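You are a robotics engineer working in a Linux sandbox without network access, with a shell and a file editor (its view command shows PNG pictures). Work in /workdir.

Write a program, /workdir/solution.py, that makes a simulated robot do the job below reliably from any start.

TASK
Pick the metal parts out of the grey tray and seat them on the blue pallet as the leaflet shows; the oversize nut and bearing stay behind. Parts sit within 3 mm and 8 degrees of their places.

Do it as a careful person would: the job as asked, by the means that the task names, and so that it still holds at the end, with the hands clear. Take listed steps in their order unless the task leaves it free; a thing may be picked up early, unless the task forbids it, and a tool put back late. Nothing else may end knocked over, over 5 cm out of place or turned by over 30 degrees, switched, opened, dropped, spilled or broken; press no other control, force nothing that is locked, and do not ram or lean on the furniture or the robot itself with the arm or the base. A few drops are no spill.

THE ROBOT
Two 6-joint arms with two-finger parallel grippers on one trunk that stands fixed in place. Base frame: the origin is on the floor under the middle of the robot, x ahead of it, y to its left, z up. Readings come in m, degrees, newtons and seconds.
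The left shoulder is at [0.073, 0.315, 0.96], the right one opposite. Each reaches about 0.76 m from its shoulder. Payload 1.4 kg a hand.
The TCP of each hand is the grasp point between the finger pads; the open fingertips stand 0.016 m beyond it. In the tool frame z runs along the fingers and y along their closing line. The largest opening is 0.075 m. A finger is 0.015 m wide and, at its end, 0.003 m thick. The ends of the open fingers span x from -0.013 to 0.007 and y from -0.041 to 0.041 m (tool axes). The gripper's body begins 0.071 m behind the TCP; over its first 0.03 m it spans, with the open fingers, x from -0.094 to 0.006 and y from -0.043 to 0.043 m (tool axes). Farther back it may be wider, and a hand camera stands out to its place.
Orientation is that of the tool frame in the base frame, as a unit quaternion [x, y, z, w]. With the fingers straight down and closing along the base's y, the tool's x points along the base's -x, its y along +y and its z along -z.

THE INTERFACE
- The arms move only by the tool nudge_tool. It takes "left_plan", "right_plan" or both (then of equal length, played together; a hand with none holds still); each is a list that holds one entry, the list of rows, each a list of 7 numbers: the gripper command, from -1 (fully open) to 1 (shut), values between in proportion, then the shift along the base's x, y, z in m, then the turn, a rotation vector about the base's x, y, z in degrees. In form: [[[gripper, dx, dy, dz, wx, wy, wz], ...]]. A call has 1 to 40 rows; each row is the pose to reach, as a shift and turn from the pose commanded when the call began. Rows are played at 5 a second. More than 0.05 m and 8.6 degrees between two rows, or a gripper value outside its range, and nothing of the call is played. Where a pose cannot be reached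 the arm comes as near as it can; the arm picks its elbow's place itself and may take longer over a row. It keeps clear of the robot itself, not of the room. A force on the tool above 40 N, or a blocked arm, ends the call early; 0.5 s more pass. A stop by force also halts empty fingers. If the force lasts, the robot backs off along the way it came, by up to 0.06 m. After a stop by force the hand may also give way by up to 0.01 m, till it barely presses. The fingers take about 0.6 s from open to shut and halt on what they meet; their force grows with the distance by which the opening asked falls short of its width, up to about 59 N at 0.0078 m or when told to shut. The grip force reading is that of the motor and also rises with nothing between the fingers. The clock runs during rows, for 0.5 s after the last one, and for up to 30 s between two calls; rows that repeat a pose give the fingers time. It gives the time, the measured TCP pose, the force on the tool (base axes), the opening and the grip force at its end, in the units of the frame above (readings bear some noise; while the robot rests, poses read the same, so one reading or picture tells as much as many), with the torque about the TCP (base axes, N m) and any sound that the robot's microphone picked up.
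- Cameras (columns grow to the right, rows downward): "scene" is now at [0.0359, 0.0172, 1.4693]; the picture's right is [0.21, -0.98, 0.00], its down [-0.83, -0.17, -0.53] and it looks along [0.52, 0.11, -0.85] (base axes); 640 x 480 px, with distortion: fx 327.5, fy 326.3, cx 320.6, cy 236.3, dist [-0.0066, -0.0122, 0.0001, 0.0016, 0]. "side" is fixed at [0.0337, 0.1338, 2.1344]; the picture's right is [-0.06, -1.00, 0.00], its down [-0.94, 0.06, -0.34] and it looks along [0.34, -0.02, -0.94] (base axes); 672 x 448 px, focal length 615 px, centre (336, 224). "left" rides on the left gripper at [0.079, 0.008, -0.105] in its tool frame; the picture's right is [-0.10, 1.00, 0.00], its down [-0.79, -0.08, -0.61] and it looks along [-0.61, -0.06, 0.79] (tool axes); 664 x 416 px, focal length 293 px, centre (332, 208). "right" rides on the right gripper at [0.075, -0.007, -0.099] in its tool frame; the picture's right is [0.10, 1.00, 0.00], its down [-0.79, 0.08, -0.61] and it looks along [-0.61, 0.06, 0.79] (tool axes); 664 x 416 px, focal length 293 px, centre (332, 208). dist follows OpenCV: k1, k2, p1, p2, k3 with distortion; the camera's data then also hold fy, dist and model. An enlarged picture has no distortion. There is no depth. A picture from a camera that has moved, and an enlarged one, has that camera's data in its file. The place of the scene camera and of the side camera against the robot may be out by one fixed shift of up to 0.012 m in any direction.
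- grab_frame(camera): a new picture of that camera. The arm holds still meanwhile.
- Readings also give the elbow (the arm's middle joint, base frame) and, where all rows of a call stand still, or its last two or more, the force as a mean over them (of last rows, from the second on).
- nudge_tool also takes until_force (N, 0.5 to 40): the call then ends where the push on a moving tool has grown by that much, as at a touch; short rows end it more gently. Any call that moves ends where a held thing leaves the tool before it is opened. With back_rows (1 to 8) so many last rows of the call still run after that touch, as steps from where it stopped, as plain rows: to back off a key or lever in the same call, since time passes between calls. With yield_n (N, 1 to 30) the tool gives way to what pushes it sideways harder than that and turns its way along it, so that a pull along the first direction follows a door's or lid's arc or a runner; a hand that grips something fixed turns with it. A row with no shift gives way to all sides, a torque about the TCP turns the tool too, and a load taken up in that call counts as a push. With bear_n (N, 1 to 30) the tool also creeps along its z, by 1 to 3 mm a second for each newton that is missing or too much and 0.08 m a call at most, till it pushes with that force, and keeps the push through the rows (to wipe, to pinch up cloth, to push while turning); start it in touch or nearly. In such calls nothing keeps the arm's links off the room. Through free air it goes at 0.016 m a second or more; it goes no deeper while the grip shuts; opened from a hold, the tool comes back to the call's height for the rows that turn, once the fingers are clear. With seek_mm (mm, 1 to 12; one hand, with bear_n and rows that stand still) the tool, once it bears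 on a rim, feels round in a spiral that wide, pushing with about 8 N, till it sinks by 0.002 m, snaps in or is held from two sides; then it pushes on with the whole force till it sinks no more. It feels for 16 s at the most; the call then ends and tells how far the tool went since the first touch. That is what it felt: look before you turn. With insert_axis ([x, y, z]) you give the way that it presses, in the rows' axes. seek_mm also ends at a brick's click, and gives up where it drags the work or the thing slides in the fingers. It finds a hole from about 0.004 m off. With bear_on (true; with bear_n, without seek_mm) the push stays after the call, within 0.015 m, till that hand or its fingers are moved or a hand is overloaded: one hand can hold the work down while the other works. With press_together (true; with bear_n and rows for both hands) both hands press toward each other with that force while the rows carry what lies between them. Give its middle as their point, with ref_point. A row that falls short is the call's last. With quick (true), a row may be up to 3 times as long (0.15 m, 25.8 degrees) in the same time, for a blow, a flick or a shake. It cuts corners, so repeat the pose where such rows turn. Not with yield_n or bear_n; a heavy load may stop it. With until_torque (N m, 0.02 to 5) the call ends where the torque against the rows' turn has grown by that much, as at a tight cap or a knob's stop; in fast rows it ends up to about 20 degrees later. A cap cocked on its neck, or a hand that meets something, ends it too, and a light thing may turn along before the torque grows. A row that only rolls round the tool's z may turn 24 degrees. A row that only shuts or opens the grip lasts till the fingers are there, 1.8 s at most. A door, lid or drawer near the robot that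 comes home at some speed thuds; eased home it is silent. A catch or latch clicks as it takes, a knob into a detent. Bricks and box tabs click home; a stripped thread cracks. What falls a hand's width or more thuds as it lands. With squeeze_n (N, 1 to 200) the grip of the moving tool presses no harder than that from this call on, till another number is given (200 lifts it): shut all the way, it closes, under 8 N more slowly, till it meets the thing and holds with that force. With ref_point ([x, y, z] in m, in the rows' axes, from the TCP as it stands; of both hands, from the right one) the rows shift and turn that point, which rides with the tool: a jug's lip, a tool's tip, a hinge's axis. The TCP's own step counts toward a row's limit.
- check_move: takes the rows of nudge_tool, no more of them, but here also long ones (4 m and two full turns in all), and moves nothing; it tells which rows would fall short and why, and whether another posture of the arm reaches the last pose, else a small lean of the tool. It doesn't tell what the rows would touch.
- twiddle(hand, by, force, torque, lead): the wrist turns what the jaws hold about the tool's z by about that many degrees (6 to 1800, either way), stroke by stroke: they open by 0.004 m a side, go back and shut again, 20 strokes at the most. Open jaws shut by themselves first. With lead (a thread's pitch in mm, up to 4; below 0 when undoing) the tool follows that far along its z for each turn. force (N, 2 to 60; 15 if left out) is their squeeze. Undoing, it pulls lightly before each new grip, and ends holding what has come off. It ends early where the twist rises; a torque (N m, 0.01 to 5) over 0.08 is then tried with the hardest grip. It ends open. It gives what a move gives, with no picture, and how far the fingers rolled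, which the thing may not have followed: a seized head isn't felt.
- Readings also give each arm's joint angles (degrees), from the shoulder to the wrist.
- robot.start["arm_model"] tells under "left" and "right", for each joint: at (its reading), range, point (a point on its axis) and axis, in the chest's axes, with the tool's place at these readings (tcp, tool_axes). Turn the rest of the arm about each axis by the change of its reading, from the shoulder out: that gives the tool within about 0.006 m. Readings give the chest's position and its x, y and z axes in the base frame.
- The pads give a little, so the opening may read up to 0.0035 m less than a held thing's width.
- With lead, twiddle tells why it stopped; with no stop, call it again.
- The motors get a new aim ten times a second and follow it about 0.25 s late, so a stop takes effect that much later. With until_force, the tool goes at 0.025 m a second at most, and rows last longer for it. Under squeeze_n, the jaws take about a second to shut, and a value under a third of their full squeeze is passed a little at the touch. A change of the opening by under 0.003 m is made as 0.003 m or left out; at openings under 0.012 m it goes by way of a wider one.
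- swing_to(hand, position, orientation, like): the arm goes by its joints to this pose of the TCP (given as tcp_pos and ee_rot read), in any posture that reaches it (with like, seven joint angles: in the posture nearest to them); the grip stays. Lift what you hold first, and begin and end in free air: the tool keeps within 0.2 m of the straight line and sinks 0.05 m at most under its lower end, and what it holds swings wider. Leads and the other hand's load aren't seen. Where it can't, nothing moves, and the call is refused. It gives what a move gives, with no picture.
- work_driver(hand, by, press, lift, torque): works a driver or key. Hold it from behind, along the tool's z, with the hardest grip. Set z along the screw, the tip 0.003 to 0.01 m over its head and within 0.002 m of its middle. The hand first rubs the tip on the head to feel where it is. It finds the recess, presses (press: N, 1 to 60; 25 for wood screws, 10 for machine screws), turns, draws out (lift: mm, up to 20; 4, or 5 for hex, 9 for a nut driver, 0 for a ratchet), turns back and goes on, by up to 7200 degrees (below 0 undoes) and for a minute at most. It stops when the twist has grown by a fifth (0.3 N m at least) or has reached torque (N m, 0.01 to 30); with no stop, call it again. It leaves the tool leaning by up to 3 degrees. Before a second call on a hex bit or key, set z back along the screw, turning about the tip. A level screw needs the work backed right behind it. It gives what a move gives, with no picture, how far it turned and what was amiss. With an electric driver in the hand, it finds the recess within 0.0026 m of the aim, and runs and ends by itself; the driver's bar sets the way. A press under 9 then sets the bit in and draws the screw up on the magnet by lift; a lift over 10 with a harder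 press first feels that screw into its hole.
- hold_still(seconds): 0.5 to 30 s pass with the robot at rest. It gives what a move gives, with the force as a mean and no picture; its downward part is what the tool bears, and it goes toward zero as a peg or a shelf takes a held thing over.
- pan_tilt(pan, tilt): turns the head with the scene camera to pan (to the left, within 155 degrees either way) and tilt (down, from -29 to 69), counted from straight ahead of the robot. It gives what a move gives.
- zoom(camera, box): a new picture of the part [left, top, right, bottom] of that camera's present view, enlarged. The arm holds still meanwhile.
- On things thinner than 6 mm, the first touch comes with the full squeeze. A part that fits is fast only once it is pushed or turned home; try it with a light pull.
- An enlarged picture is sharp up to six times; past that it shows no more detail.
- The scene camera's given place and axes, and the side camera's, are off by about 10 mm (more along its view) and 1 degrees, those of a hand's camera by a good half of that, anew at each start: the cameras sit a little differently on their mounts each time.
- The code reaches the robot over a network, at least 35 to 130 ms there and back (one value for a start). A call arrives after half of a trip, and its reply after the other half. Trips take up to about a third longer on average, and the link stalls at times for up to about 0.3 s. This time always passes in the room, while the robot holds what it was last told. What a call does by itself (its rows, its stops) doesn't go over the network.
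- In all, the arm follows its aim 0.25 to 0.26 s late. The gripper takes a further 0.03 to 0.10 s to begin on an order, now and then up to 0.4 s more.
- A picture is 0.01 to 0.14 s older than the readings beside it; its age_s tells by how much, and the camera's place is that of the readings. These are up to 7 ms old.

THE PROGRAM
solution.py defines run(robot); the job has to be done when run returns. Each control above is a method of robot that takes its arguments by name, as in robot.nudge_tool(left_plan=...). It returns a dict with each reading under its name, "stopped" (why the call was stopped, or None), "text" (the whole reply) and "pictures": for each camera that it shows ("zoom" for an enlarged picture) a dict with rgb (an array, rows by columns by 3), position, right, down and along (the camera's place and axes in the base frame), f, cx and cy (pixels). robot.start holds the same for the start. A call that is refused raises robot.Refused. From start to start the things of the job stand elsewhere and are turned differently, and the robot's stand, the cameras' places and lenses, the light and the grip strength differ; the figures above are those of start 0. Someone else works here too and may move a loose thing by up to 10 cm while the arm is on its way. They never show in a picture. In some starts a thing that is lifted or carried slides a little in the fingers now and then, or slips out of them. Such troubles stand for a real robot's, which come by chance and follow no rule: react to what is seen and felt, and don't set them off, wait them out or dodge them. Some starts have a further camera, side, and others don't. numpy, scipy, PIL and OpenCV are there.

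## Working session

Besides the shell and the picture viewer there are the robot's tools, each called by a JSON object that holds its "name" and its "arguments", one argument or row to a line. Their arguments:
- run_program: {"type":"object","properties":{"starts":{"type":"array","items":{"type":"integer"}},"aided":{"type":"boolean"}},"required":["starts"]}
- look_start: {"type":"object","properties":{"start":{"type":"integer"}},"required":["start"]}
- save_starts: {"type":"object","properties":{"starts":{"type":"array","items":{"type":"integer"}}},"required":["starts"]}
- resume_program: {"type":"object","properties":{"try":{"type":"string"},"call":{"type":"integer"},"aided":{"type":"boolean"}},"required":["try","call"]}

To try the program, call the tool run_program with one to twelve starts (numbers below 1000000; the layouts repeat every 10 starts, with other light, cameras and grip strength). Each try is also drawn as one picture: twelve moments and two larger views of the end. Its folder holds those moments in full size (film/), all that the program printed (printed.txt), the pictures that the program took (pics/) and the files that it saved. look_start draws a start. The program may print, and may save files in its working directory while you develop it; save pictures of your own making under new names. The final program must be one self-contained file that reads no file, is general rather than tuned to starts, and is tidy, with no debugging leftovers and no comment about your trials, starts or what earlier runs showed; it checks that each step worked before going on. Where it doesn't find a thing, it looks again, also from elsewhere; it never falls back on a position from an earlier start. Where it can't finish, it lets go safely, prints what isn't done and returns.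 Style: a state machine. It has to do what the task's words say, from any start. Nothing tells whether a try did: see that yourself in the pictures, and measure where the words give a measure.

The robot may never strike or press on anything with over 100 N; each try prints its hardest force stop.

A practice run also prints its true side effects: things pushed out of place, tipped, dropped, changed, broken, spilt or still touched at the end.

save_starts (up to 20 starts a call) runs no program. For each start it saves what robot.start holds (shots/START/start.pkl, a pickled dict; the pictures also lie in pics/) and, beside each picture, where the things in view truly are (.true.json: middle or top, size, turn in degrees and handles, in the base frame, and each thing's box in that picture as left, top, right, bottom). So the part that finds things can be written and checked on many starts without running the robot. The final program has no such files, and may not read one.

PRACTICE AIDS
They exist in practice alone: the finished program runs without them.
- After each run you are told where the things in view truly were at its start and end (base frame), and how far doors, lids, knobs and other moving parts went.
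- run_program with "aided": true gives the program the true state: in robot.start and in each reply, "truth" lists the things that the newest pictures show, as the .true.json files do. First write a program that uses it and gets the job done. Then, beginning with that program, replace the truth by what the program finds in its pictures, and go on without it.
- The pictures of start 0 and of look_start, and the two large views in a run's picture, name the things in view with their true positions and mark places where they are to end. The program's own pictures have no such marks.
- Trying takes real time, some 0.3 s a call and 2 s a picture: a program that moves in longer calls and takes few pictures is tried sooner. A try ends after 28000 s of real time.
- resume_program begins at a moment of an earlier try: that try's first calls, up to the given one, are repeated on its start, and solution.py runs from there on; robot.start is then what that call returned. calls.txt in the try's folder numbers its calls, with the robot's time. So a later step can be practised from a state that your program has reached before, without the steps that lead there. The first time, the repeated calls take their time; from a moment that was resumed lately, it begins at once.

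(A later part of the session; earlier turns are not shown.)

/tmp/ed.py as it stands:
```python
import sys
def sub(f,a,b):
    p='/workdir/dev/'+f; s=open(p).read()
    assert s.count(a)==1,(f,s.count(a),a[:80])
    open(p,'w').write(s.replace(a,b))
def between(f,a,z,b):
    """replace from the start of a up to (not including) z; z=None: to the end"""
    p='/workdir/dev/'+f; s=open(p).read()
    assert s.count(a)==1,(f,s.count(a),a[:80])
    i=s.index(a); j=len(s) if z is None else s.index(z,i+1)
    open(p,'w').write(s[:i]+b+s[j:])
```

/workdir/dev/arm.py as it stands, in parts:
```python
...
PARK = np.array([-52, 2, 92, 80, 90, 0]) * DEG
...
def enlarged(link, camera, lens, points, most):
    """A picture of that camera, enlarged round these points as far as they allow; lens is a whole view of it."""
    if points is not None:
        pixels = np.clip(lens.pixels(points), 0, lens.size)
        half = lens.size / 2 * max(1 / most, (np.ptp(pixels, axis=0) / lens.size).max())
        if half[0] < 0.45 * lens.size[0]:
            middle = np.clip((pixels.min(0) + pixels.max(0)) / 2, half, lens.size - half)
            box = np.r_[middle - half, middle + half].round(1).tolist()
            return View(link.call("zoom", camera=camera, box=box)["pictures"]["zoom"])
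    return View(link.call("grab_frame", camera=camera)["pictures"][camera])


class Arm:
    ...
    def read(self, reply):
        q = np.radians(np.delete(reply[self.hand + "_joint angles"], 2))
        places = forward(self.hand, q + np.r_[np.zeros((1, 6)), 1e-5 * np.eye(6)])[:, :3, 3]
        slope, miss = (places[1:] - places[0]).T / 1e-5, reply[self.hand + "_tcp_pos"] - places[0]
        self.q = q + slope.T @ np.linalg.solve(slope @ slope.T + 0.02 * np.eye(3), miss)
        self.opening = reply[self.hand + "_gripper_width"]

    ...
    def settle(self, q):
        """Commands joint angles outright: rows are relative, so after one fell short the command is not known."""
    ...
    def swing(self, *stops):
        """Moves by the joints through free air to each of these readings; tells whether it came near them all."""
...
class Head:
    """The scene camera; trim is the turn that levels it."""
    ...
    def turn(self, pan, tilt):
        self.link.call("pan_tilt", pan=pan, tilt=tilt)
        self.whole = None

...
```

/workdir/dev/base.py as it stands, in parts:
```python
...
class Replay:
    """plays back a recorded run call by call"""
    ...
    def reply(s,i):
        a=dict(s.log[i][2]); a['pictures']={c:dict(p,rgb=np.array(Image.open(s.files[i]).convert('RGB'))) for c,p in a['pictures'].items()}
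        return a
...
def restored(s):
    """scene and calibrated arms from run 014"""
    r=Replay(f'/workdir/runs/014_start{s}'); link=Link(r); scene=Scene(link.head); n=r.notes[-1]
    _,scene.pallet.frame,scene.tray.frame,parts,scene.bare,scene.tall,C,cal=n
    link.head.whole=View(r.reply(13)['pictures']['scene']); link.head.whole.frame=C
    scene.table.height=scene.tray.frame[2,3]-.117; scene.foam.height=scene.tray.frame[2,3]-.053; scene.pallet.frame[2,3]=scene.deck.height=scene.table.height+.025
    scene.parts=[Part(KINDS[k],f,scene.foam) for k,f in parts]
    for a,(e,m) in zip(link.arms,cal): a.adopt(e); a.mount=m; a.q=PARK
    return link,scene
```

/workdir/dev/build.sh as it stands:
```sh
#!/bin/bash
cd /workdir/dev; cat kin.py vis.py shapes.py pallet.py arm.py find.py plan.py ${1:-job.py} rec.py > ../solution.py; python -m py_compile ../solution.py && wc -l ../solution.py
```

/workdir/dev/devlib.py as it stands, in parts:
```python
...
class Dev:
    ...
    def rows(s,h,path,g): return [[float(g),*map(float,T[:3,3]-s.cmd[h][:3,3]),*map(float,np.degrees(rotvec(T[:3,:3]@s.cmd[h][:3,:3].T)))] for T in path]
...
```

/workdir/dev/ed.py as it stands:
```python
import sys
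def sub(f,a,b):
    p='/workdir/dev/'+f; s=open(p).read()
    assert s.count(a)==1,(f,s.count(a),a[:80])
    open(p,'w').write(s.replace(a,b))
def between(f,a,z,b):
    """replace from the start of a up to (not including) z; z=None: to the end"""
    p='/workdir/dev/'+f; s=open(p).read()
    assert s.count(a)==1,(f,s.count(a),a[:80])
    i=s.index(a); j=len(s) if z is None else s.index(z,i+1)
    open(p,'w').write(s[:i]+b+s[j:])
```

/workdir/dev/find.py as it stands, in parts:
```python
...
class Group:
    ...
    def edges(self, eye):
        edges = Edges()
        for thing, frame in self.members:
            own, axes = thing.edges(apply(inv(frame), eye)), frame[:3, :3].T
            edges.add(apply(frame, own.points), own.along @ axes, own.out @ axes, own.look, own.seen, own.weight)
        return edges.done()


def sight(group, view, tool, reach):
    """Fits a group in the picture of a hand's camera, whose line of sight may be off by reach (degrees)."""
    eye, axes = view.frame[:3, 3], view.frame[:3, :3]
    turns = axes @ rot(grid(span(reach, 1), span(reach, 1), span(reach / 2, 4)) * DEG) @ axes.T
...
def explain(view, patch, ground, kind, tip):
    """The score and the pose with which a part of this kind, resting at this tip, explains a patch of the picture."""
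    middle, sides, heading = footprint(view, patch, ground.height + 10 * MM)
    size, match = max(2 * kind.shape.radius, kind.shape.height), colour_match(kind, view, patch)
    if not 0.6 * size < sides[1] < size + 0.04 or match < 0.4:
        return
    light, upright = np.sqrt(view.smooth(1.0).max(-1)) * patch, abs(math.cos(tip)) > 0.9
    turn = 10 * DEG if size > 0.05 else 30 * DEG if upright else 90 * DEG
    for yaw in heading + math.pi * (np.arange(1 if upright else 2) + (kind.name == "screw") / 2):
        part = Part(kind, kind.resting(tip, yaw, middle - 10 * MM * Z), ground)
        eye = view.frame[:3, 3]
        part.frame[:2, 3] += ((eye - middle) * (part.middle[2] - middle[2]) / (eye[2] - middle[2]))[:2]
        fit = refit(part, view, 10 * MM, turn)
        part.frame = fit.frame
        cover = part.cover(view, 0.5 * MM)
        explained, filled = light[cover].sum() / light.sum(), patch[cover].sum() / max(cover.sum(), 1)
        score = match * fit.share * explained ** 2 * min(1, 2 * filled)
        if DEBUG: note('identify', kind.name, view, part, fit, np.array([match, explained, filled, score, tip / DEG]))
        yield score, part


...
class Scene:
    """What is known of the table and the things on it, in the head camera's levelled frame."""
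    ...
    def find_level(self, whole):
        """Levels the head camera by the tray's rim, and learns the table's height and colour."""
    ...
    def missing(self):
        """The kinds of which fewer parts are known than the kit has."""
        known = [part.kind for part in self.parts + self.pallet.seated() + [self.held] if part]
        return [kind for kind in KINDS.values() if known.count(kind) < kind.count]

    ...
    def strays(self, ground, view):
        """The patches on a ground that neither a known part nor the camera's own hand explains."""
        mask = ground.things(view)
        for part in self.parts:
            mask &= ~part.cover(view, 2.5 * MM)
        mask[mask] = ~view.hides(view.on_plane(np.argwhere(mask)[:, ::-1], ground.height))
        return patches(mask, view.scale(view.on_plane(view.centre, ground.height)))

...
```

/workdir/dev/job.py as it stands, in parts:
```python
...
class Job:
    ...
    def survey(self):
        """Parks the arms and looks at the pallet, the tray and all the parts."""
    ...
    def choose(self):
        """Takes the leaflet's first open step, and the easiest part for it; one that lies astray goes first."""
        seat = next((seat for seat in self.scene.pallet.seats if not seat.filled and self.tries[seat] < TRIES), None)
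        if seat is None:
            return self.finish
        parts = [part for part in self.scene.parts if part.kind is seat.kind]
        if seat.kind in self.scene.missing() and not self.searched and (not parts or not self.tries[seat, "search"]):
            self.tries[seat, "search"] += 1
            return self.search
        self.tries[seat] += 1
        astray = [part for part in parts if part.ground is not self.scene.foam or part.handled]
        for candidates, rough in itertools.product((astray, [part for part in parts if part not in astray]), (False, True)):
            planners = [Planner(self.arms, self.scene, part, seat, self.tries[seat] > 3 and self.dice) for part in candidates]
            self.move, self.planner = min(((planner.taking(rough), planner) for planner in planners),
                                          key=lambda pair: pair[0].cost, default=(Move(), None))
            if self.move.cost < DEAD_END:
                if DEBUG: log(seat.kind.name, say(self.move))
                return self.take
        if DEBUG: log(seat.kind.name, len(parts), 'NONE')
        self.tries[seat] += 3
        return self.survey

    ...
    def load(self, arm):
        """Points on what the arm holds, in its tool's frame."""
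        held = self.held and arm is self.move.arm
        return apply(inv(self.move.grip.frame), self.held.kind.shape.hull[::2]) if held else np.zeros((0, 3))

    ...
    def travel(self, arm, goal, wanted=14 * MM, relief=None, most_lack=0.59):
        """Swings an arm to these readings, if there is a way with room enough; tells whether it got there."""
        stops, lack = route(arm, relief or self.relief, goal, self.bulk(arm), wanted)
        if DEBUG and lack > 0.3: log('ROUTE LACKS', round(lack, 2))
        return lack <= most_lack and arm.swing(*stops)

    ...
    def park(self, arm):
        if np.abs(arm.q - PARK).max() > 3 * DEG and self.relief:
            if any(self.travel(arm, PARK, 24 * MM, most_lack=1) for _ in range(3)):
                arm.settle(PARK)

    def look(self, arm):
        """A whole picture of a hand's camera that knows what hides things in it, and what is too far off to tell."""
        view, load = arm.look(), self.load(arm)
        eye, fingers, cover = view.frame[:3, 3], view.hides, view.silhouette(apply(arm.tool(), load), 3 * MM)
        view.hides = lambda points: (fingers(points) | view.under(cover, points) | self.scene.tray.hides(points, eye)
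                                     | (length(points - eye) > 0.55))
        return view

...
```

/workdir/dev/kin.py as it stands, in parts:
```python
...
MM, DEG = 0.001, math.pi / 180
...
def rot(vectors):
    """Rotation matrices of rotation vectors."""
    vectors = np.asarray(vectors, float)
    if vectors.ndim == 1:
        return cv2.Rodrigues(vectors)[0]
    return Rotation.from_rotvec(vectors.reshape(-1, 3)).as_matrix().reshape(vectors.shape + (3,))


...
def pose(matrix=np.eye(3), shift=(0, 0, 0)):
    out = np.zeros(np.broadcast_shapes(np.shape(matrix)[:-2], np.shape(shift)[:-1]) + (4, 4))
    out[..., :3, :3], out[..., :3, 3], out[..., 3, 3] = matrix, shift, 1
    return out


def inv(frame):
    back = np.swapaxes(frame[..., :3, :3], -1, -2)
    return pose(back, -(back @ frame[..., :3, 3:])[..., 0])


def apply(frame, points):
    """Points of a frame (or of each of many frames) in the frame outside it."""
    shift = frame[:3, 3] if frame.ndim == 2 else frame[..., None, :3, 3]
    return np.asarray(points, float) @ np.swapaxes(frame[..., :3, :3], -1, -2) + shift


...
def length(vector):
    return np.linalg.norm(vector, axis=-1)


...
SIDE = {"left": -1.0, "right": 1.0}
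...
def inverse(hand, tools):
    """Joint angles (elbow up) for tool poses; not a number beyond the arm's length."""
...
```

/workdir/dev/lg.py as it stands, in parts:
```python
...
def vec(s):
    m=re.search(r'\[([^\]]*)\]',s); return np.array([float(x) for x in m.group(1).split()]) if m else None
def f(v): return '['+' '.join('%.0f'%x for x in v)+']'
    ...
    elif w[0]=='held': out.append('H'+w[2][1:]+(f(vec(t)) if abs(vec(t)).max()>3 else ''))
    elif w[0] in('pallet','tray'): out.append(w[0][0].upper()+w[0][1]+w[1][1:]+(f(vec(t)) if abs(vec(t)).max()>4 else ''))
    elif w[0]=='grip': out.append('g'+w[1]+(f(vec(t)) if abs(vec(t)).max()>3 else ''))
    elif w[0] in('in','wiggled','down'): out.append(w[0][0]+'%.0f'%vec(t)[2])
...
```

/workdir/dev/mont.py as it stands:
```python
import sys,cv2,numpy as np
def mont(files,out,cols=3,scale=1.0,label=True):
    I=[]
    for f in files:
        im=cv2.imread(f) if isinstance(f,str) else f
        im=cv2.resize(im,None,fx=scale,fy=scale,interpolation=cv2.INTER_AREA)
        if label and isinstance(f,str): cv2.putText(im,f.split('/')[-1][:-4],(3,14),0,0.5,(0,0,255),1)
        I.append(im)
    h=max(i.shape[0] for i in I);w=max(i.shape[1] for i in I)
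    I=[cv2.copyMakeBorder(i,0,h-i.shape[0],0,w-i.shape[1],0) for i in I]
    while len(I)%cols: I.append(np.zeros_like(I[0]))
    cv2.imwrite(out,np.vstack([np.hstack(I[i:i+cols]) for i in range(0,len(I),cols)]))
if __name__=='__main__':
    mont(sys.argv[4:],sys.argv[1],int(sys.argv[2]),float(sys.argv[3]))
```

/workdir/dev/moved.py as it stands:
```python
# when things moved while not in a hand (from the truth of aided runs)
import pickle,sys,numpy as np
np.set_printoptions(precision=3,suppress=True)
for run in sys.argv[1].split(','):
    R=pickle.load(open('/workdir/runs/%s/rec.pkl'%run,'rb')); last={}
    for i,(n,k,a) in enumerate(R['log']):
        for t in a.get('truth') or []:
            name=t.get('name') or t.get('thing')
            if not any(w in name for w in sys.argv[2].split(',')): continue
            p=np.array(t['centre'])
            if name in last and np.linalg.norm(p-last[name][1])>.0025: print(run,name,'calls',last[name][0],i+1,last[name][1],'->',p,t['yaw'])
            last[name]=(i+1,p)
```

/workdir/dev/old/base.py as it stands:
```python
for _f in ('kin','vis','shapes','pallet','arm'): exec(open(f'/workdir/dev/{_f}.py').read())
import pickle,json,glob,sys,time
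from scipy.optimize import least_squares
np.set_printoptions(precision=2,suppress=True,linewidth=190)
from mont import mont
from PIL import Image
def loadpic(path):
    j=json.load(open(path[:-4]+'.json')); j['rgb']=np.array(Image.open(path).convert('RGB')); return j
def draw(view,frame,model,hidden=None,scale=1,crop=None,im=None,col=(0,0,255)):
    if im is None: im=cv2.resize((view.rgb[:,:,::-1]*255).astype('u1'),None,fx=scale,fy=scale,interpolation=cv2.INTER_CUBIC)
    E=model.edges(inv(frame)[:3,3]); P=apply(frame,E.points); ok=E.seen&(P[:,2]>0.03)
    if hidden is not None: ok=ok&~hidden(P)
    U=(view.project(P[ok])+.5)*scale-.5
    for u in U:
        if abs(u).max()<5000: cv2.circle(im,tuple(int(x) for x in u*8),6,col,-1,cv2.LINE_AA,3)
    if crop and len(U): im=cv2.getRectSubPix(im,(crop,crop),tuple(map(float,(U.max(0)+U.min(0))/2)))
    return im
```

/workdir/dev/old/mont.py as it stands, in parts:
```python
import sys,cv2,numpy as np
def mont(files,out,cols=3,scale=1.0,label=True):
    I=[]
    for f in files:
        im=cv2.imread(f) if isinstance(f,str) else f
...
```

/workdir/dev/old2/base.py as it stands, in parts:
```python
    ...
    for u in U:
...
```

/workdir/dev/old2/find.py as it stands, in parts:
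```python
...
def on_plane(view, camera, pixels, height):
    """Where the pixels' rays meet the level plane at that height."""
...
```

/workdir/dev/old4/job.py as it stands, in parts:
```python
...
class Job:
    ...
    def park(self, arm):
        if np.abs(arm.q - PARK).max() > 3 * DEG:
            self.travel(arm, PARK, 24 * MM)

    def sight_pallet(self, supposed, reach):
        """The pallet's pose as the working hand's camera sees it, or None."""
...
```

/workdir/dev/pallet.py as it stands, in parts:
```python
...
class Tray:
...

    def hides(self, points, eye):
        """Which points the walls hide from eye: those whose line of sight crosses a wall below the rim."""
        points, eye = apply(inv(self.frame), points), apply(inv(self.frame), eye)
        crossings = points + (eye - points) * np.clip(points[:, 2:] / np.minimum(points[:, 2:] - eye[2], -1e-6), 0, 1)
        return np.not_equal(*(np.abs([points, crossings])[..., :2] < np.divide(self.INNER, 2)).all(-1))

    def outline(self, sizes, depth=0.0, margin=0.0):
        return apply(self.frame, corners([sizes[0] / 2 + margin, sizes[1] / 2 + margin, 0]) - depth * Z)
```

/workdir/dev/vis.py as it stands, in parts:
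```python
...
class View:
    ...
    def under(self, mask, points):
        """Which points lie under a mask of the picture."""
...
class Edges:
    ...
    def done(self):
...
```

```bash
cd /workdir/dev; cat > /tmp/e6.py <<'E'
from ed import *
sub('find.py','''own.look, own.seen, own.weight)
        return edges.done()
''','''own.look, own.seen, own.weight)
        edges.done()
        for thing, frame in self.members:
            if isinstance(thing, Tray):
                edges.seen = edges.seen & ~thing.hides(apply(inv(frame), edges.points), apply(inv(frame), eye))
        return edges
''')
between('pallet.py','    def hides(','    def outline(','''    def hides(self, points, eye):
        """Which points of its frame the walls hide from eye: those whose line of sight crosses one below the rim."""
        crossings = points + (eye - points) * np.clip(points[:, 2:] / np.minimum(points[:, 2:] - eye[2], -1e-6), 0, 1)
        return np.not_equal(*(np.abs([points, crossings])[..., :2] < np.divide(self.INNER, 2) + MM).all(-1))

''')
sub('find.py','view.on_plane(view.centre, ground.height)','view.on_plane(view.size / 2, ground.height)')
sub('job.py','''        view.hides = lambda points: (fingers(points) | view.under(cover, points) | self.scene.tray.hides(points, eye)
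                                     | (length(points - eye) > 0.55))
''','''        view.hides = lambda points: fingers(points) | view.under(cover, points) | (length(points - eye) > 0.55)
''')
sub('job.py','''        if np.abs(arm.q - PARK).max() > 3 * DEG and self.relief:
            if any(self.travel(arm, PARK, 24 * MM, most_lack=1) for _ in range(3)):
                arm.settle(PARK)
''','''        if np.abs(arm.q - PARK).max() > 3 * DEG:
            if any(self.travel(arm, PARK, 24 * MM, most_lack=1) if self.relief else arm.swing(PARK) for _ in range(3)):
                arm.settle(PARK)
''')
sub('job.py','self.tries[seat] > 3 and','self.tries[seat] > 2 and')
E
PYTHONPATH=. python /tmp/e6.py; ./build.sh
cat > t35.py <<'E'
# first survey offline: serves zooms from the recorded ones (nearest box)
exec(open('base.py').read())
np.set_printoptions(precision=2)
for s in sys.argv[1].split(','):
    r=Replay('/workdir/runs/'+s); i0=[i for i,l in enumerate(r.log) if l[0]=='pan_tilt'][0]
    class L:
        def call(_,name,**k):
            if name=='grab_frame': return r.reply(i0+1)
            c=[i for i in range(i0+1,min(i0+18,len(r.log))) if r.log[i][0]=='zoom' and r.log[i][1]['camera']=='scene']
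            return r.reply(min(c,key=lambda i:np.abs(np.subtract(r.log[i][1]['box'],k['box'])).sum()))
    DEBUG=True; out=[]
    def note(what,name,view,model,fit,*more):
        if what=='locate': out.append('%s %.2f'%(name,fit.share))
        if what=='identify' and more[0][3]>.3: out.append('%s%d %.2f'%(name[:3],more[0][4],more[0][3]))
    def log(*a): out.append(' '.join(map(str,a)))
    sc=Scene(Head(L())); t=time.time()
    if len(sys.argv)>2: ok=sc.find_level(sc.head.look())
    else: ok=sc.survey([])
    print(s,ok,'%.0fs'%(time.time()-t),len(sc.parts),[k.name for k in sc.missing()] if len(sys.argv)<3 else '',', '.join(out))
E
export OMP_NUM_THREADS=1; python t35.py 019_start21,019_start26,019_start27,019_start20,019_start23 level; python t35.py 019_start20,019_start28,019_start23,019_start29
```

```text
2085 ../solution.py
019_start21 True 1s 0  level 0.98
019_start26 True 1s 0  level 0.97
019_start27 True 1s 0  level 0.99
019_start20 True 1s 0  level 0.99
019_start23 True 1s 0  level 1.00
019_start20 True 7s 14 [] level 0.99, Pallet 0.88, Tray 0.98, bea0 0.83, pul0 0.74, ove0 0.30, ove0 0.30, ove0 0.85, key0 0.90, ove0 0.73, scr86 0.34, key0 0.84, bus0 0.78, bus0 0.71, col0 0.61, nut0 0.78, scr86 0.64, scr86 0.84, col0 0.63, nut0 0.81
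019_start28 True 6s 14 [] level 1.00, Pallet 0.86, Tray 1.00, bea0 0.84, ove0 0.88, pul0 0.74, key0 0.88, ove0 0.77, key0 0.76, bus0 0.94, bus0 0.81, col0 0.71, nut0 0.78, scr86 0.64, scr86 0.58, col0 0.72, nut0 0.77
019_start23 True 7s 14 [] level 1.00, Pallet 0.78, Tray 1.00, bea0 0.86, pul0 0.81, ove0 0.31, ove0 0.32, ove0 0.86, key0 0.83, pul0 0.35, ove0 0.75, key0 0.78, bus0 0.88, bus0 0.80, col0 0.60, nut0 0.74, scr86 0.68, scr86 0.80, col0 0.61, nut0 0.77
019_start29 True 8s 14 [] level 1.00, Pallet 0.80, Tray 1.00, bea0 0.90, ove0 0.89, pul0 0.75, key0 0.85, ove0 0.80, scr86 0.30, key0 0.81, bus0 0.72, bus0 0.70, col0 0.63, nut0 0.77, scr86 0.64, scr86 0.85, scr86 0.31, col0 0.67, nut0 0.78
```

{"name": "run_program", "arguments": {
  "starts": [22,28],
  "aided": true
}}

```text
start 22: the program ran to its end; ended at 1828 s after 1052 calls; force stops 0; side effects: kit screw on the floor; picture: runs/021_start22/film.png
truly, at the start (base frame, m): kit pallet middle [0.468, -0.264, 0.761], turned 64.0 degrees; cap screw middle [0.491, 0.262, 0.812], turned 9.0 degrees; cap screw middle [0.489, 0.036, 0.812], turned -14.0 degrees; bronze bush middle [0.566, 0.275, 0.817], turned -89.0 degrees; bronze bush middle [0.494, 0.111, 0.817], turned -89.0 degrees; shaft collar middle [0.567, 0.015, 0.811], turned 111.0 degrees; shaft collar middle [0.423, 0.146, 0.811], turned -14.0 degrees; toothed pulley middle [0.487, 0.183, 0.817], turned -89.0 degrees; ball bearing middle [0.417, 0.212, 0.811], turned -89.0 degrees; steel nut middle [0.571, 0.145, 0.811], turned -75.0 degrees; steel nut middle [0.41, 0.276, 0.811], turned -48.0 degrees; parallel key middle [0.561, 0.205, 0.81], turned -27.0 degrees; parallel key middle [0.421, 0.022, 0.81],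 turned 15.0 degrees; oversize nut middle [0.41, 0.088, 0.813], turned -69.0 degrees; oversize bearing middle [0.558, 0.081, 0.811], turned -89.0 degrees; grey picking tray middle [0.485, 0.147, 0.799], turned 1.0 degrees
truly, at the end (base frame, m): kit pallet middle [0.468, -0.264, 0.761], turned 64.0 degrees; cap screw middle [0.378, -0.326, 0.775], turned 61.0 degrees; cap screw middle [-1.139, 0.308, 0.008], turned 77.0 degrees; bronze bush middle [0.46, -0.157, 0.777], turned -148.0 degrees; bronze bush middle [0.433, -0.213, 0.777], turned -89.0 degrees; shaft collar middle [0.451, -0.3, 0.772], turned 83.0 degrees; shaft collar middle [0.427, -0.35, 0.772], turned -105.0 degrees; toothed pulley middle [0.48, -0.241, 0.778], turned 121.0 degrees; ball bearing middle [0.507, -0.181, 0.767], turned 96.0 degrees; steel nut middle [0.497, -0.329, 0.766], turned -116.0 degrees; steel nut middle [0.474, -0.376, 0.766], turned -176.0 degrees; parallel key middle [0.555, -0.208, 0.767], turned -117.0 degrees; parallel key middle [0.525, -0.27, 0.767], turned 64.0 degrees
Not seated: screw
real 1689 cpu 233

start 28: the program ran to its end; ended at 941 s after 583 calls; force stops 0; side effects: none; picture: runs/021_start28/film.png
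truly, at the start (base frame, m): kit pallet middle [0.459, -0.278, 0.761], turned 152.0 degrees; cap screw middle [0.448, 0.31, 0.812], turned 9.0 degrees; cap screw middle [0.447, 0.084, 0.812], turned -14.0 degrees; bronze bush middle [0.523, 0.324, 0.817], turned -89.0 degrees; bronze bush middle [0.451, 0.159, 0.817], turned -89.0 degrees; shaft collar middle [0.524, 0.064, 0.811], turned 111.0 degrees; shaft collar middle [0.381, 0.195, 0.811], turned -14.0 degrees; toothed pulley middle [0.444, 0.231, 0.817], turned -89.0 degrees; ball bearing middle [0.374, 0.26, 0.811], turned -89.0 degrees; steel nut middle [0.529, 0.194, 0.811], turned -75.0 degrees; steel nut middle [0.367, 0.324, 0.811], turned -48.0 degrees; parallel key middle [0.518, 0.254, 0.81], turned -27.0 degrees; parallel key middle [0.378, 0.071, 0.81], turned 15.0 degrees; oversize nut middle [0.367, 0.136, 0.813], turned -69.0 degrees; grey picking tray middle [0.443, 0.195, 0.799], turned 1.0 degrees; oversize bearing middle [0.515, 0.13, 0.811], turned -89.0 degrees
truly, at the end (base frame, m): kit pallet middle [0.471, -0.216, 0.761], turned 152.0 degrees; cap screw middle [0.53, -0.309, 0.775], turned 90.0 degrees; cap screw middle [0.481, -0.282, 0.775], turned 81.0 degrees; bronze bush middle [0.365, -0.22, 0.777], turned -164.0 degrees; bronze bush middle [0.419, -0.25, 0.777], turned -143.0 degrees; shaft collar middle [0.506, -0.235, 0.772], turned 87.0 degrees; shaft collar middle [0.556, -0.262, 0.772], turned -30.0 degrees; toothed pulley middle [0.448, -0.204, 0.778], turned -138.0 degrees; ball bearing middle [0.389, -0.174, 0.767], turned -161.0 degrees; steel nut middle [0.538, -0.19, 0.766], turned -28.0 degrees; steel nut middle [0.583, -0.215, 0.766], turned -28.0 degrees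; parallel key middle [0.419, -0.126, 0.767], turned -29.0 degrees; parallel key middle [0.481, -0.16, 0.767], turned -28.0 degrees; oversize nut middle [0.367, 0.136, 0.813], turned -69.0 degrees; grey picking tray middle [0.443, 0.195, 0.799], turned 1.0 degrees
All twelve parts are seated.
real 912 cpu 124
```

```bash
cd /workdir/dev; python - <<'E'
from ed import *
sub('lg.py',"""(f(vec(t)) if abs(vec(t)).max()>4 else ''))
    elif w[0]=='grip'""","""(f(vec(t)) if abs(vec(t)).max()>5 else ''))
    elif w[0]=='grip'""")
sub('lg.py',"w[0][0].upper()+w[0][1]+w[1][1:]","w[0][0].upper()+w[1][1:]")
E
python lg.py 021_start28 | cut -c1-330; python moved.py 021_start28 pallet,tray
```

```text
== 021_start28
|calibrate| P.78[-4 -13 1 3 -4 -2] P.82[1 -2 -10 0 1 0] |ROUTE LACKS 0.6| |ROUTE LACKS 0.6| P.83[2 7 -2 0 -0 -0] P.87[-0 5 -2 -1 -0 -0] P.94[-2 -5 0 -0 -0 -0] P.89 P.79[2 -8 5 0 3 -0] P.86[2 1 6 -0 -0 0] P.85 P.80 P.80 P.81 P.81 P.79 
69 screw L7.0 a90 t3 j-52 @0.44,0.34,0.81 P.76 T.75 . g16.5 > L6.9 a90 t3 j-62 @0.33,-0.08,0.75 P.80 d-1 
92 screw R3.9 a-50 t36 j-22 @0.33,-0.08,0.75 P.29[-3 -0 6 -0 0 0] P.32[-7 2 19 2 -1 2] T.40 . g16.5 > R2.7 a-50 t-50 j68 seat H.81 P.13[11 -18 5 -0 0 0] P.15[1 -18 4 0 0 2] |locate Pallet 0.01| > R4.2 a-49 t-49 j78 seat H.91 P.72 H.85 P.75 ... i0 
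130 screw L7.4 a90 t3 j79 @0.43,0.07,0.81 P.76 T.70 . g16.7 > L7.0 a90 t3 j-62 @0.33,-0.08,0.75 P.87 d-1 
153 screw R4.0 a-50 t36 j-21 @0.33,-0.08,0.75 P.62 T.56 . g16.5 > R2.6 a-50 t-50 j60 seat H.92 P.73 H.86 P.77 ..... i-0 
184 bush R2.7 a32 t31 j-7 @0.45,0.17,0.81 P.82 T.82 m[-2 -2 5] m[2 4 9] 
198 bush R2.6 a32 t32 j-4 @0.45,0.17,0.81 P.81 T.83 m[-3 0 8] m[3 2 8] . g20.7 > R0.9 a32 t31 j6 seat H.79 P.71 H.84 P.73 ... i-0 
229 bush L1.8 a32 t31 j14 @0.53,0.33,0.81 P.77 T.82 . g20.6 > L0.9 a32 t31 j4 seat H.79 P.85 H.82 P.81 ... i-1 
256 collar R2.1 a32 t32 j-18 @0.38,0.20,0.81 P.81 T.70 .. g30.8 > R1.1 a32 t31 j-60 seat H.80 P.74 H.72 P.74 ..... i-0 
287 collar L3.6 a11 t12 j23 @0.53,0.07,0.81 P.84 T.45[13 -4 0] .. g29.8 > L3.1 a11 t11 j18 @0.31,-0.13,0.74 |SETTLE False [-0. 0. -1.2 3.1 -0.1 0.1]| > L4.5 a11 t11 j15 @0.31,-0.08,0.74 P.87 d-5 
311 collar R0.0 a0 t0 j35 @0.30,-0.07,0.74 P.71 T.39 . g30.3 > R0.0 a0 t0 j-8 seat H.82 P.69 H.79 P.68 . i-1 
335 pulley L3.0 a0 t-1 j-11 @0.45,0.24,0.81 P.73 T.71 . g20.7 > L3.0 a0 t0 j-26 @0.31,-0.10,0.74 P.80 d1 |SETTLE False [ 0.3 1.4 -0.4 9. -0. 0.2]| 
358 pulley R0.0 a0 t0 j16 @0.31,-0.10,0.74 P.78 T.76 . g20.7 > R0.0 a0 t0 j-3 seat H.76 P.73 H.78 P.67 . i-1 |sits pulley 0.90 1.51 0.03| 
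383 bearing L1.2 a21 t22 j3 @0.38,0.27,0.81 P.78 T.90 . g46.1 > L0.7 a21 t21 j-15 seat H.78 P.85[-6 -0 1 0 -0 0] H.85 P.84[-5 -0 2 0 -0 0] m[-1 1 -8] . m[-0 -2 10] > L1.8 a21 t21 j-15 seat H.78 P.85[-7 3 0 0 -0 -0] H.85 P.84 m[-5 3 -5] m[1 0 -7] m[0 4 -3] m[0 -3 5] m[0 1 -6] i0 |sits pulley 0.90 1.47 0.03| 
424 nut L3.9 a0 t1 j-46 @0.37,0.33,0.81 P.85 T.84 . g23.0 > L3.9 a0 t0 j-26 @0.31,-0.10,0.74 |SETTLE False [ 0.1 0.6 -1.1 5.4 0.1 -0.1]| > L4.7 a0 t0 j14 @0.31,-0.08,0.74 P.00 P.00 d-2 |SETTLE False [ 0.2 0.3 -1.3 6.2 0.2 -0. ]| |sits pulley 0.90 1.42 0.03| 
449 nut R0.9 a21 t22 j25 @0.31,-0.08,0.74 P.76 T.74 . g23.0 > R0.5 a21 t21 j-22 seat H.86 P.70 H.69 P.68 .. i1 
476 nut L4.0 a-11 t-10 j-115 @0.53,0.20,0.81 P.70 T.87 . g23.0 > L3.4 a-11 t-11 j-51 @0.31,-0.08,0.74 P.85 d1 |sits pulley 0.89 1.54 0.03| 
500 nut R0.3 a11 t12 j37 @0.31,-0.08,0.74 P.81 T.66 . g23.0 > R0.1 a11 t11 j-19 seat H.73 P.74 H.85 P.67 . i1 |sits pulley 0.90 1.59 0.03| 
525 key R0.6 a11 t12 j33 @0.38,0.08,0.81 P.87 T.82 . g18.9 > R0.5 a11 t11 j45 seat H.76 P.74 H.74 P.78 . i0 |sits pulley 0.90 1.56 0.03| 
551 key L1.3 a21 t24 j-22 @0.52,0.26,0.81 P.88 T.91 . g18.9 > L0.7 a21 t21 j24 seat H.71 P.26[-1 8 21 -0 1 1] P.87[23 7 14 -2 4 1] H.83 P.86 ..... i2 w2 |sits pulley 0.90 1.61 0.03| |finish|
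021_start28 kit pallet calls 94 95 [ 0.459 -0.278  0.761] -> [ 0.471 -0.216  0.761] 152.0
```

```bash
cd /workdir/dev; python lg.py 021_start22 0 330| cut -c1-420
```

```text
== 021_start22
|calibrate| P.85[1 -8 9 3 1 -0] P.83 P.80 P.83 P.83 P.82 P.65 P.83 P.31[2 -8 11 1 3 5] P.91[0 13 10 -4 1 3] P.90 P.83 P.82 P.86 P.85 P.82 
73 screw L6.6 a90 t3 j-49 @0.48,0.29,0.82 P.75 T.83 . g16.5 > L6.6 a90 t3 j30 @0.24,-0.09,0.75 P.00 P.00 d-1 
95 screw R3.5 a54 t-31 j46 @0.24,-0.09,0.75 P.55[-6 1 8 -0 -0 0] T.83 m[-2 -0 10] |ROUTE LACKS 0.6| 
109 screw R6.0 a54 t-31 j48 @0.24,-0.09,0.75 P.56 T.82 ..... g16.5[3 0 -2] > R3.9 a54 t55 j-5 seat H.79 |ROUTE LACKS 0.6| > R3.5 a55 t55 j-5 seat |ROUTE LACKS 0.6| > R3.6 a55 t55 j-20 seat |ROUTE LACKS 0.6| > R9.2 a55 t-30 j15 @0.29,-0.42,0.75 P.89[6 1 -2 0 1 0] d-2 
144 screw R6.3 a54 t-31 j16 @0.29,-0.42,0.75 P.71 T.85 . g16.5 > R3.3 a54 t55 j10 seat H.84 > R3.5 a52 t52 j-4 seat H.84 |ROUTE LACKS 0.6| > R4.1 a51 t51 j-20 seat H.88 > R9.7 a51 t-34 j92 @0.32,-0.20,0.75 P.92 d-1 
197 screw R5.4 a-50 t36 j-67 @0.32,-0.19,0.75 P.76 T.50 . g16.5 > R3.7 a-50 t-50 j104 seat H.89 P.91 H.87 P.92 .. i0 
225 screw L7.9 a102 t15 j86 @0.48,0.01,0.82 P.78 T.84 m[2 -0 10] 
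238 screw L7.9 a102 t15 j87 @0.48,0.01,0.82 P.77 T.84 m[1 0 8] . g16.8 > L6.7 a102 t15 j1 @0.29,0.43,0.75 P.00 P.70[0 15 28 -1 -0 0] d-1 |ROUTE LACKS 0.6| 
259 screw L5.9 a54 t-31 j2 @0.28,0.43,0.75 P.47[-9 -1 15 0 -0 0] P.48[-10 -4 15 0 0 -0] T.74 . g16.5 > L3.5 a54 t55 j-8 seat H.66 > L3.4 a52 t52 j-9 seat H.80 > L4.1 a53 t53 j13 seat H.75 > L10.5 a53 t-33 j-25 @0.26,0.12,0.75 P.82 P.09[-40 -18 22 2 -3 -1] d-2 
313 screw L5.0 a54 t-31 j-26 @0.26,0.11,0.75 P.57 T.70 . g16.5 > L3.7 a54 t55 j14 seat H.79
```

```bash
cd /workdir/dev; cat > calls.py <<'E'
# calls.py run lo hi : readings of the moving arm per call
import pickle,sys,numpy as np
np.set_printoptions(precision=0,suppress=True,linewidth=200)
R=pickle.load(open('/workdir/runs/%s/rec.pkl'%sys.argv[1],'rb'))['log']
for i in range(int(sys.argv[2]),int(sys.argv[3])):
    n,k,b=R[i]
    h='left' if 'left_plan' in k else 'right' if 'right_plan' in k else k.get('hand')
    if h: print(i+1,n[:5],h[0],len(k.get(h+'_plan',[[]])[0]),np.array(b[h+'_tcp_pos'])*1e3,'q',np.delete(b[h+'_joint angles'],2),'F',np.array(b[h+'_force']),'T',np.array(b[h+'_wrist_torque'])*10,'w%.0f'%(b[h+'_gripper_width']*1e3),b['stopped'] or '')
E
python calls.py 021_start28 292 310; python calls.py 021_start28 344 354;  python calls.py 021_start28 560 572; cd ../runs/021_start28; python ../../dev/mont.py /tmp/m.png 3 0.8 $(ls n029*take* n030*pallet* n031*take* n056*pallet* n057*pallet* | head -6)
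```

```text
293 nudge l 4 [534.  49. 829.] q [26. 64. 40. 60. 90. 19.] F [ 9. -4.  5.] T [-1.  0.  0.] w44 
294 nudge l 2 [533.  48. 829.] q [27. 64. 40. 60. 90. 19.] F [-10.   5.  -0.] T [-0. -0. -0.] w30 
295 nudge l 4 [531.  48. 851.] q [27. 65. 33. 66. 90. 19.] F [-11.   6.  -2.] T [-0. -1.  0.] w30 
296 nudge l 4 [522.  53. 914.] q [27. 60. 30. 74. 90. 18.] F [-2.  1. -5.] T [-2. -3.  0.] w30 
297 swing l 0 [526.  52. 920.] q [27. 60. 29. 73. 90. 18.] F [-11.   5.  -5.] T [-2. -4.  0.] w30 
298 nudge l 11 [ 297. -104.  920.] q [58. 40. 64. 60. 89. 14.] F [ 5. -8.  1.] T [0. 1. 1.] w30 
299 nudge l 5 [ 296. -105.  811.] q [58. 45. 80. 38. 89. 15.] F [ 1. -1.  1.] T [ 0.  0. -0.] w30 
301 nudge l 6 [ 296. -103.  776.] q [58. 48. 84. 32. 89. 14.] F [ 1. -2.  1.] T [0. 0. 0.] w30 
302 nudge l 3 [ 293. -103.  766.] q [58. 49. 84. 31. 89. 15.] F [-0.  1.  1.] T [ 0.  1. -1.] w30 
303 nudge l 2 [ 294. -103.  766.] q [58. 49. 84. 31. 89. 15.] F [-0.  0.  2.] T [-0.  0.  0.] w44 
304 nudge l 4 [ 295. -102.  790.] q [58. 47. 82. 35. 89. 15.] F [ 1. -3. -3.] T [-1.  0. -0.] w44 
305 nudge l 8 [298. -99. 966.] q [58. 41. 51. 73. 90. 14.] F [ 1. -2. -3.] T [-1. -0. -0.] w44 
306 nudge l 30 [ 217.  503. 1023.] q [-52.   2.  92.  80.  90.   0.] F [ 0. -0. -1.] T [ 0. -0.  1.] w44 
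307 swing l 0 [ 218.  503. 1023.] q [-52.   2.  92.  80.  90.   0.] F [ 0. -1. -1.] T [-0.  0.  0.] w44 
345 nudge l 5 [ 294. -126.  816.] q [ 62.  63.  46.  67.  86. -26.] F [-3.  4. -0.] T [0. 0. 0.] w21 
347 nudge l 6 [ 298. -129.  782.] q [ 62.  65.  50.  60.  87. -26.] F [-1.  0.  0.] T [0. 1. 0.] w21 
348 nudge l 3 [ 296. -130.  776.] q [ 62.  65.  50.  60.  87. -26.] F [ 3. -5.  3.] T [1. 1. 0.] w21 
349 nudge l 2 [ 296. -130.  774.] q [ 62.  66.  50.  59.  87. -26.] F [ 2. -5.  4.] T [0. 1. 0.] w34 
350 nudge l 4 [ 295. -129.  796.] q [ 62.  64.  48.  63.  87. -26.] F [ 0.  1. -3.] T [-1.  0.  0.] w34 
351 nudge l 5 [ 311. -151.  916.] q [ 62.  60.  28.  77.  87. -26.] F [-7. 13. -6.] T [-9. -5.  0.] w34 
352 swing l 0 [ 310. -153.  911.] q [ 62.  61.  27.  77.  87. -26.] F [-6. 11. -6.] T [-10.  -4.  -0.] w34 
353 nudge l 36 [ 217.  502. 1023.] q [-52.   2.  92.  80.  90.  -0.] F [3. 2. 2.] T [-0.  0. -0.] w34 
354 swing l 0 [ 218.  502. 1023.] q [-52.   2.  92.  80.  90.  -0.] F [-2. -2. -0.] T [0. 0. 0.] w34 
561 nudge l 16 [ 401. -133.  930.] q [51. 59. 28. 69. 95. 24.] F [-6.  9. -5.] T [-1. -1. -1.] w19 
562 nudge l 5 [ 404. -138.  841.] q [52. 59. 49. 49. 95. 24.] F [  8. -10.  -1.] T [1. 1. 0.] w19 
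565 nudge l 6 [ 396. -130.  800.] q [52. 58. 59. 40. 96. 23.] F [ 3. -6.  7.] T [ 1. -1.  0.] w19 
568 nudge l 5 [ 407. -140.  802.] q [52. 60. 56. 39. 96. 24.] F [-1. -1.  1.] T [ 0.  1. -0.] w19 
569 nudge l 5 [ 404. -143.  801.] q [52. 60. 56. 39. 96. 24.] F [ 1. -0.  1.] T [ 1. -0. -0.] w19 
570 nudge l 5 [ 407. -141.  802.] q [52. 60. 56. 39. 96. 23.] F [ 0. -2.  0.] T [0. 1. 1.] w19 
571 nudge l 5 [ 406. -144.  806.] q [52. 60. 55. 40. 96. 24.] F [-0.  1.  1.] T [ 0.  1. -0.] w19 
572 nudge l 4 [ 409. -142.  804.] q [52. 60. 55. 39. 96. 23.] F [ 1. -1.  2.] T [0. 1. 0.] w19 ls: cannot access 'n057*pallet*': No such file or directory
```

```bash
cd /workdir/dev; cat > cmds.py <<'E'
exec(open('/workdir/dev/base.py').read())
def commands(run):
    """rows: hand, call, q, command, previous q, previous command, last row's step of the command, width"""
    R=pickle.load(open('/workdir/runs/%s/rec.pkl'%run,'rb')); out=[]
    rd=lambda b,h:np.radians(np.delete(b[h+'_joint angles'],2))
    C={h:None for h in SIDE}; Q={h:rd(R['start'],h) for h in SIDE}
    for i,(n,k,b) in enumerate(R['log']):
        if n=='swing_to':
            h=k['hand']; C[h]=None if b['stopped'] else pose(Rotation.from_quat(k['orientation']).as_matrix(),k['position']); Q[h]=rd(b,h)
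        if n=='nudge_tool':
            h='left' if 'left_plan' in k else 'right'; rows=np.array(k[h+'_plan'][0])
            if b['stopped'] or 'out of reach' in b['text']: C[h]=None
            if C[h] is not None:
                T=pose(rot(np.radians(rows[:,4:]))@C[h][:3,:3],C[h][:3,3]+rows[:,1:4]); path=inverse(h,np.r_[[C[h]],T]); C[h]=T[-1]
                out.append(dict(h=h,i=i+1,q=rd(b,h),c=path[-1],q0=Q[h],path=path,w=b[h+'_gripper_width']))
            Q[h]=rd(b,h)
    return out
E
cat > t36.py <<'E'
exec(open('cmds.py').read())
np.set_printoptions(precision=1)
for run in ('021_start28','021_start22'):
    D=commands(run)
    for d in D:
        if d['c'][3]>76*DEG and abs(d['c']-PARK).max()>2*DEG or abs(d['q']-d['c']).max()>2.5*DEG: print(run[-2:],d['h'][0],d['i'],(d['c']/DEG).round(),(d['q']-d['c'])/DEG)
E
python t36.py | head -50
```

```text
28 l 70 [  4.  31.  62.  81.  83. -52.] [-0.2 -0.6  0.5 -0.3  0.3  0.2]
28 l 78 [ 66.  56.  36.  81.  83. -63.] [-0.3 -0.9  1.2 -0.9  0.1  0.3]
28 l 86 [-29.  12.  83.  79.  89. -12.] [ 0.3  0.6 -0.5  0.2 -0.2 -0.4]
28 r 93 [-52.  -8.  92.  80.  90.   0.] [ 0.2  0.5  0.4 -0.3  0.3  0.2]
28 r 102 [-24.  64.  52.  81.  45.  62.] [ 0.2 -0.6  0.4 -0.4  1.1 -0.6]
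28 r 103 [-28.  70.  45.  86.  43.  68.] [ 0.2 -0.4  0.  -0.5  0.9 -0.3]
28 r 104 [-28.  70.  46.  84.  43.  68.] [ 0.2 -1.   0.6 -0.8  0.9 -0.3]
28 l 138 [ 57.  53.  43.  79.  84. -33.] [-0.3 -0.5  0.6 -0.7  0.   0.3]
28 l 139 [ 66.  56.  36.  81.  83. -63.] [-0.3 -0.5  0.7 -0.9  0.1  0.2]
28 l 147 [-29.  12.  83.  79.  89. -12.] [ 0.4  0.2 -0.  -0.  -0.1 -0.3]
28 r 154 [-52.  -8.  92.  80.  90.   0.] [ 0.4  0.6  0.3 -0.1  0.5  0.3]
28 r 163 [-19.  62.  60.  83.  44.  61.] [ 0.3 -0.4  0.2 -0.2  1.  -0.7]
28 r 164 [-19.  63.  61.  82.  44.  61.] [ 0.1 -0.5 -0.5  0.3  1.  -0.3]
28 r 167 [-19.  66.  63.  78.  44.  60.] [ 0.1 -0.9 -0.  -0.2  1.   0.4]
28 r 170 [-18.  66.  63.  77.  44.  60.] [-0.2 -0.5 -0.5  0.6  1.   0. ]
28 r 171 [-19.  66.  62.  78.  44.  60.] [ 0.1 -0.8  0.  -0.1  0.9  0.1]
28 r 172 [-18.  66.  63.  78.  44.  60.] [-0.3 -0.7  0.1 -0.   0.8  0.4]
28 r 173 [-19.  66.  62.  78.  44.  60.] [ 0.1 -0.9  0.3 -0.5  0.8  0.1]
28 r 174 [-18.  66.  62.  78.  44.  61.] [-0.2 -0.7  0.1 -0.3  0.8  0. ]
28 r 178 [-19.  65.  61.  78.  44.  60.] [ 0.2  1.2 -0.1 -0.   0.4  0.1]
28 r 179 [-19.  63.  60.  81.  44.  59.] [ 0.2  0.9  0.5 -0.6  0.4  0.2]
28 r 224 [-52.  -7.  92.  80.  90.  -0.] [ 0.5  0.5 -0.4 -0.5  0.4  0.3]
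28 r 282 [ -2.  46.  38.  82.  60. -59.] [ 0.2  0.7  1.6 -0.9  0.4  0.1]
28 l 296 [27. 59. 28. 77. 91. 18.] [-0.2  0.6  1.6 -3.4 -0.3  0.2]
28 r 319 [ 9. 63. 41. 79. 91. -9.] [ 0.3 -0.5  0.6 -0.1  0.2  0.2]
28 r 330 [ 9. 62. 35. 85. 90. -8.] [-0.2  1.2  0.5 -0.4 -0.4 -0.3]
28 l 336 [ 10.  35.  58.  83.  85. -12.] [-0.2 -1.   1.  -0.7  0.3  0.3]
28 l 344 [ 63.  51.  44.  81.  86. -26.] [-0.2 -0.9  1.1 -0.7 -0.   0.5]
28 l 351 [ 62.  61.  27.  86.  87. -27.] [ 0.  -0.8  0.8 -9.4 -0.4  0.1]
28 r 359 [34. 22. 80. 81. 90. 16.] [-0.2 -0.8  0.9 -0.1 -0.2 -0. ]
28 l 384 [-52.   3.  90.  82.  90.  -0.] [-0.  -0.5  0.6 -0.5 -0.  -0. ]
28 l 426 [ -0.  12.  80.  83.  86. -47.] [-0.3 -0.5  0.6 -0.3  0.2  0.5]
28 l 434 [ 63.  59.  32.  85.  87. -26.] [-0.4 -1.2  1.5 -5.7 -0.5 -0.1]
28 l 442 [57. 55. 33. 86. 86. 13.] [ 0.1  0.3  1.7 -6.6  0.2  0.3]
28 r 450 [-52.  -9.  92.  80.  90.  -0.] [ 0.2  0.4  0.5 -0.2  0.4  0.4]
28 r 451 [41.  8. 77. 78. 99. 24.] [-0.4 -0.3  0.3  0.1 -0.4 -0.3]
28 l 477 [  5.  28.  65.  77.  95. -92.] [-0.1 -0.7  0.8 -0.2 -0.2  0.6]
28 l 478 [  20.   35.   57.   77.   96. -116.] [-0.3 -0.6  0.5 -0.2 -0.4  0.3]
28 l 486 [ 67.  53.  44.  85.  96. -51.] [-0.3 -0.8  0.9 -2.8 -0.5 -0.4]
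28 l 493 [ 67.  46.  51.  83.  97. -50.] [-0.2  0.7  1.2 -0.8 -0.3 -0.4]
28 l 494 [-38.   7.  88.  80.  90.  -6.] [ 0.4  0.7 -0.4  0.2  0.5 -0.1]
28 r 501 [38. 15. 83. 76. 97. 37.] [-0.4 -0.3  0.3 -0.  -0.4 -0.4]
28 r 520 [ 12.  58.  37.  76.  84. -19.] [ 0.2  1.1  0.3 -0.   0.3  0.3]
28 r 526 [48. 56. 39. 78. 97. 33.] [-0.1 -0.6  0.2 -0.  -0.3 -0.2]
28 r 533 [47. 52. 38. 81. 96. 32.] [ 0.2  0.6  2.  -1.   0.3  0.3]
22 l 74 [ 10.  52.  48.  82.  86. -49.] [-0.3 -0.6  0.3 -0.   0.1  0.2]
22 l 75 [ 10.  50.  54.  76.  87. -49.] [-0.2  0.4 -0.4  0.2 -0.2  0.2]
22 l 81 [ 11.  52.  44.  86.  88. -51.] [-0.3  1.3  1.2 -0.6 -0.3  0.1]
22 l 82 [59. 52. 44. 82. 92. 30.] [-0.2 -0.4  0.5 -0.2 -0.4 -0.5]
22 l 89 [59. 52. 40. 86. 91. 30.] [ 0.3  0.9  0.8 -0.4  0.4  0.4]Exception ignored on flushing sys.stdout:
BrokenPipeError: [Errno 32] Broken pipe
```

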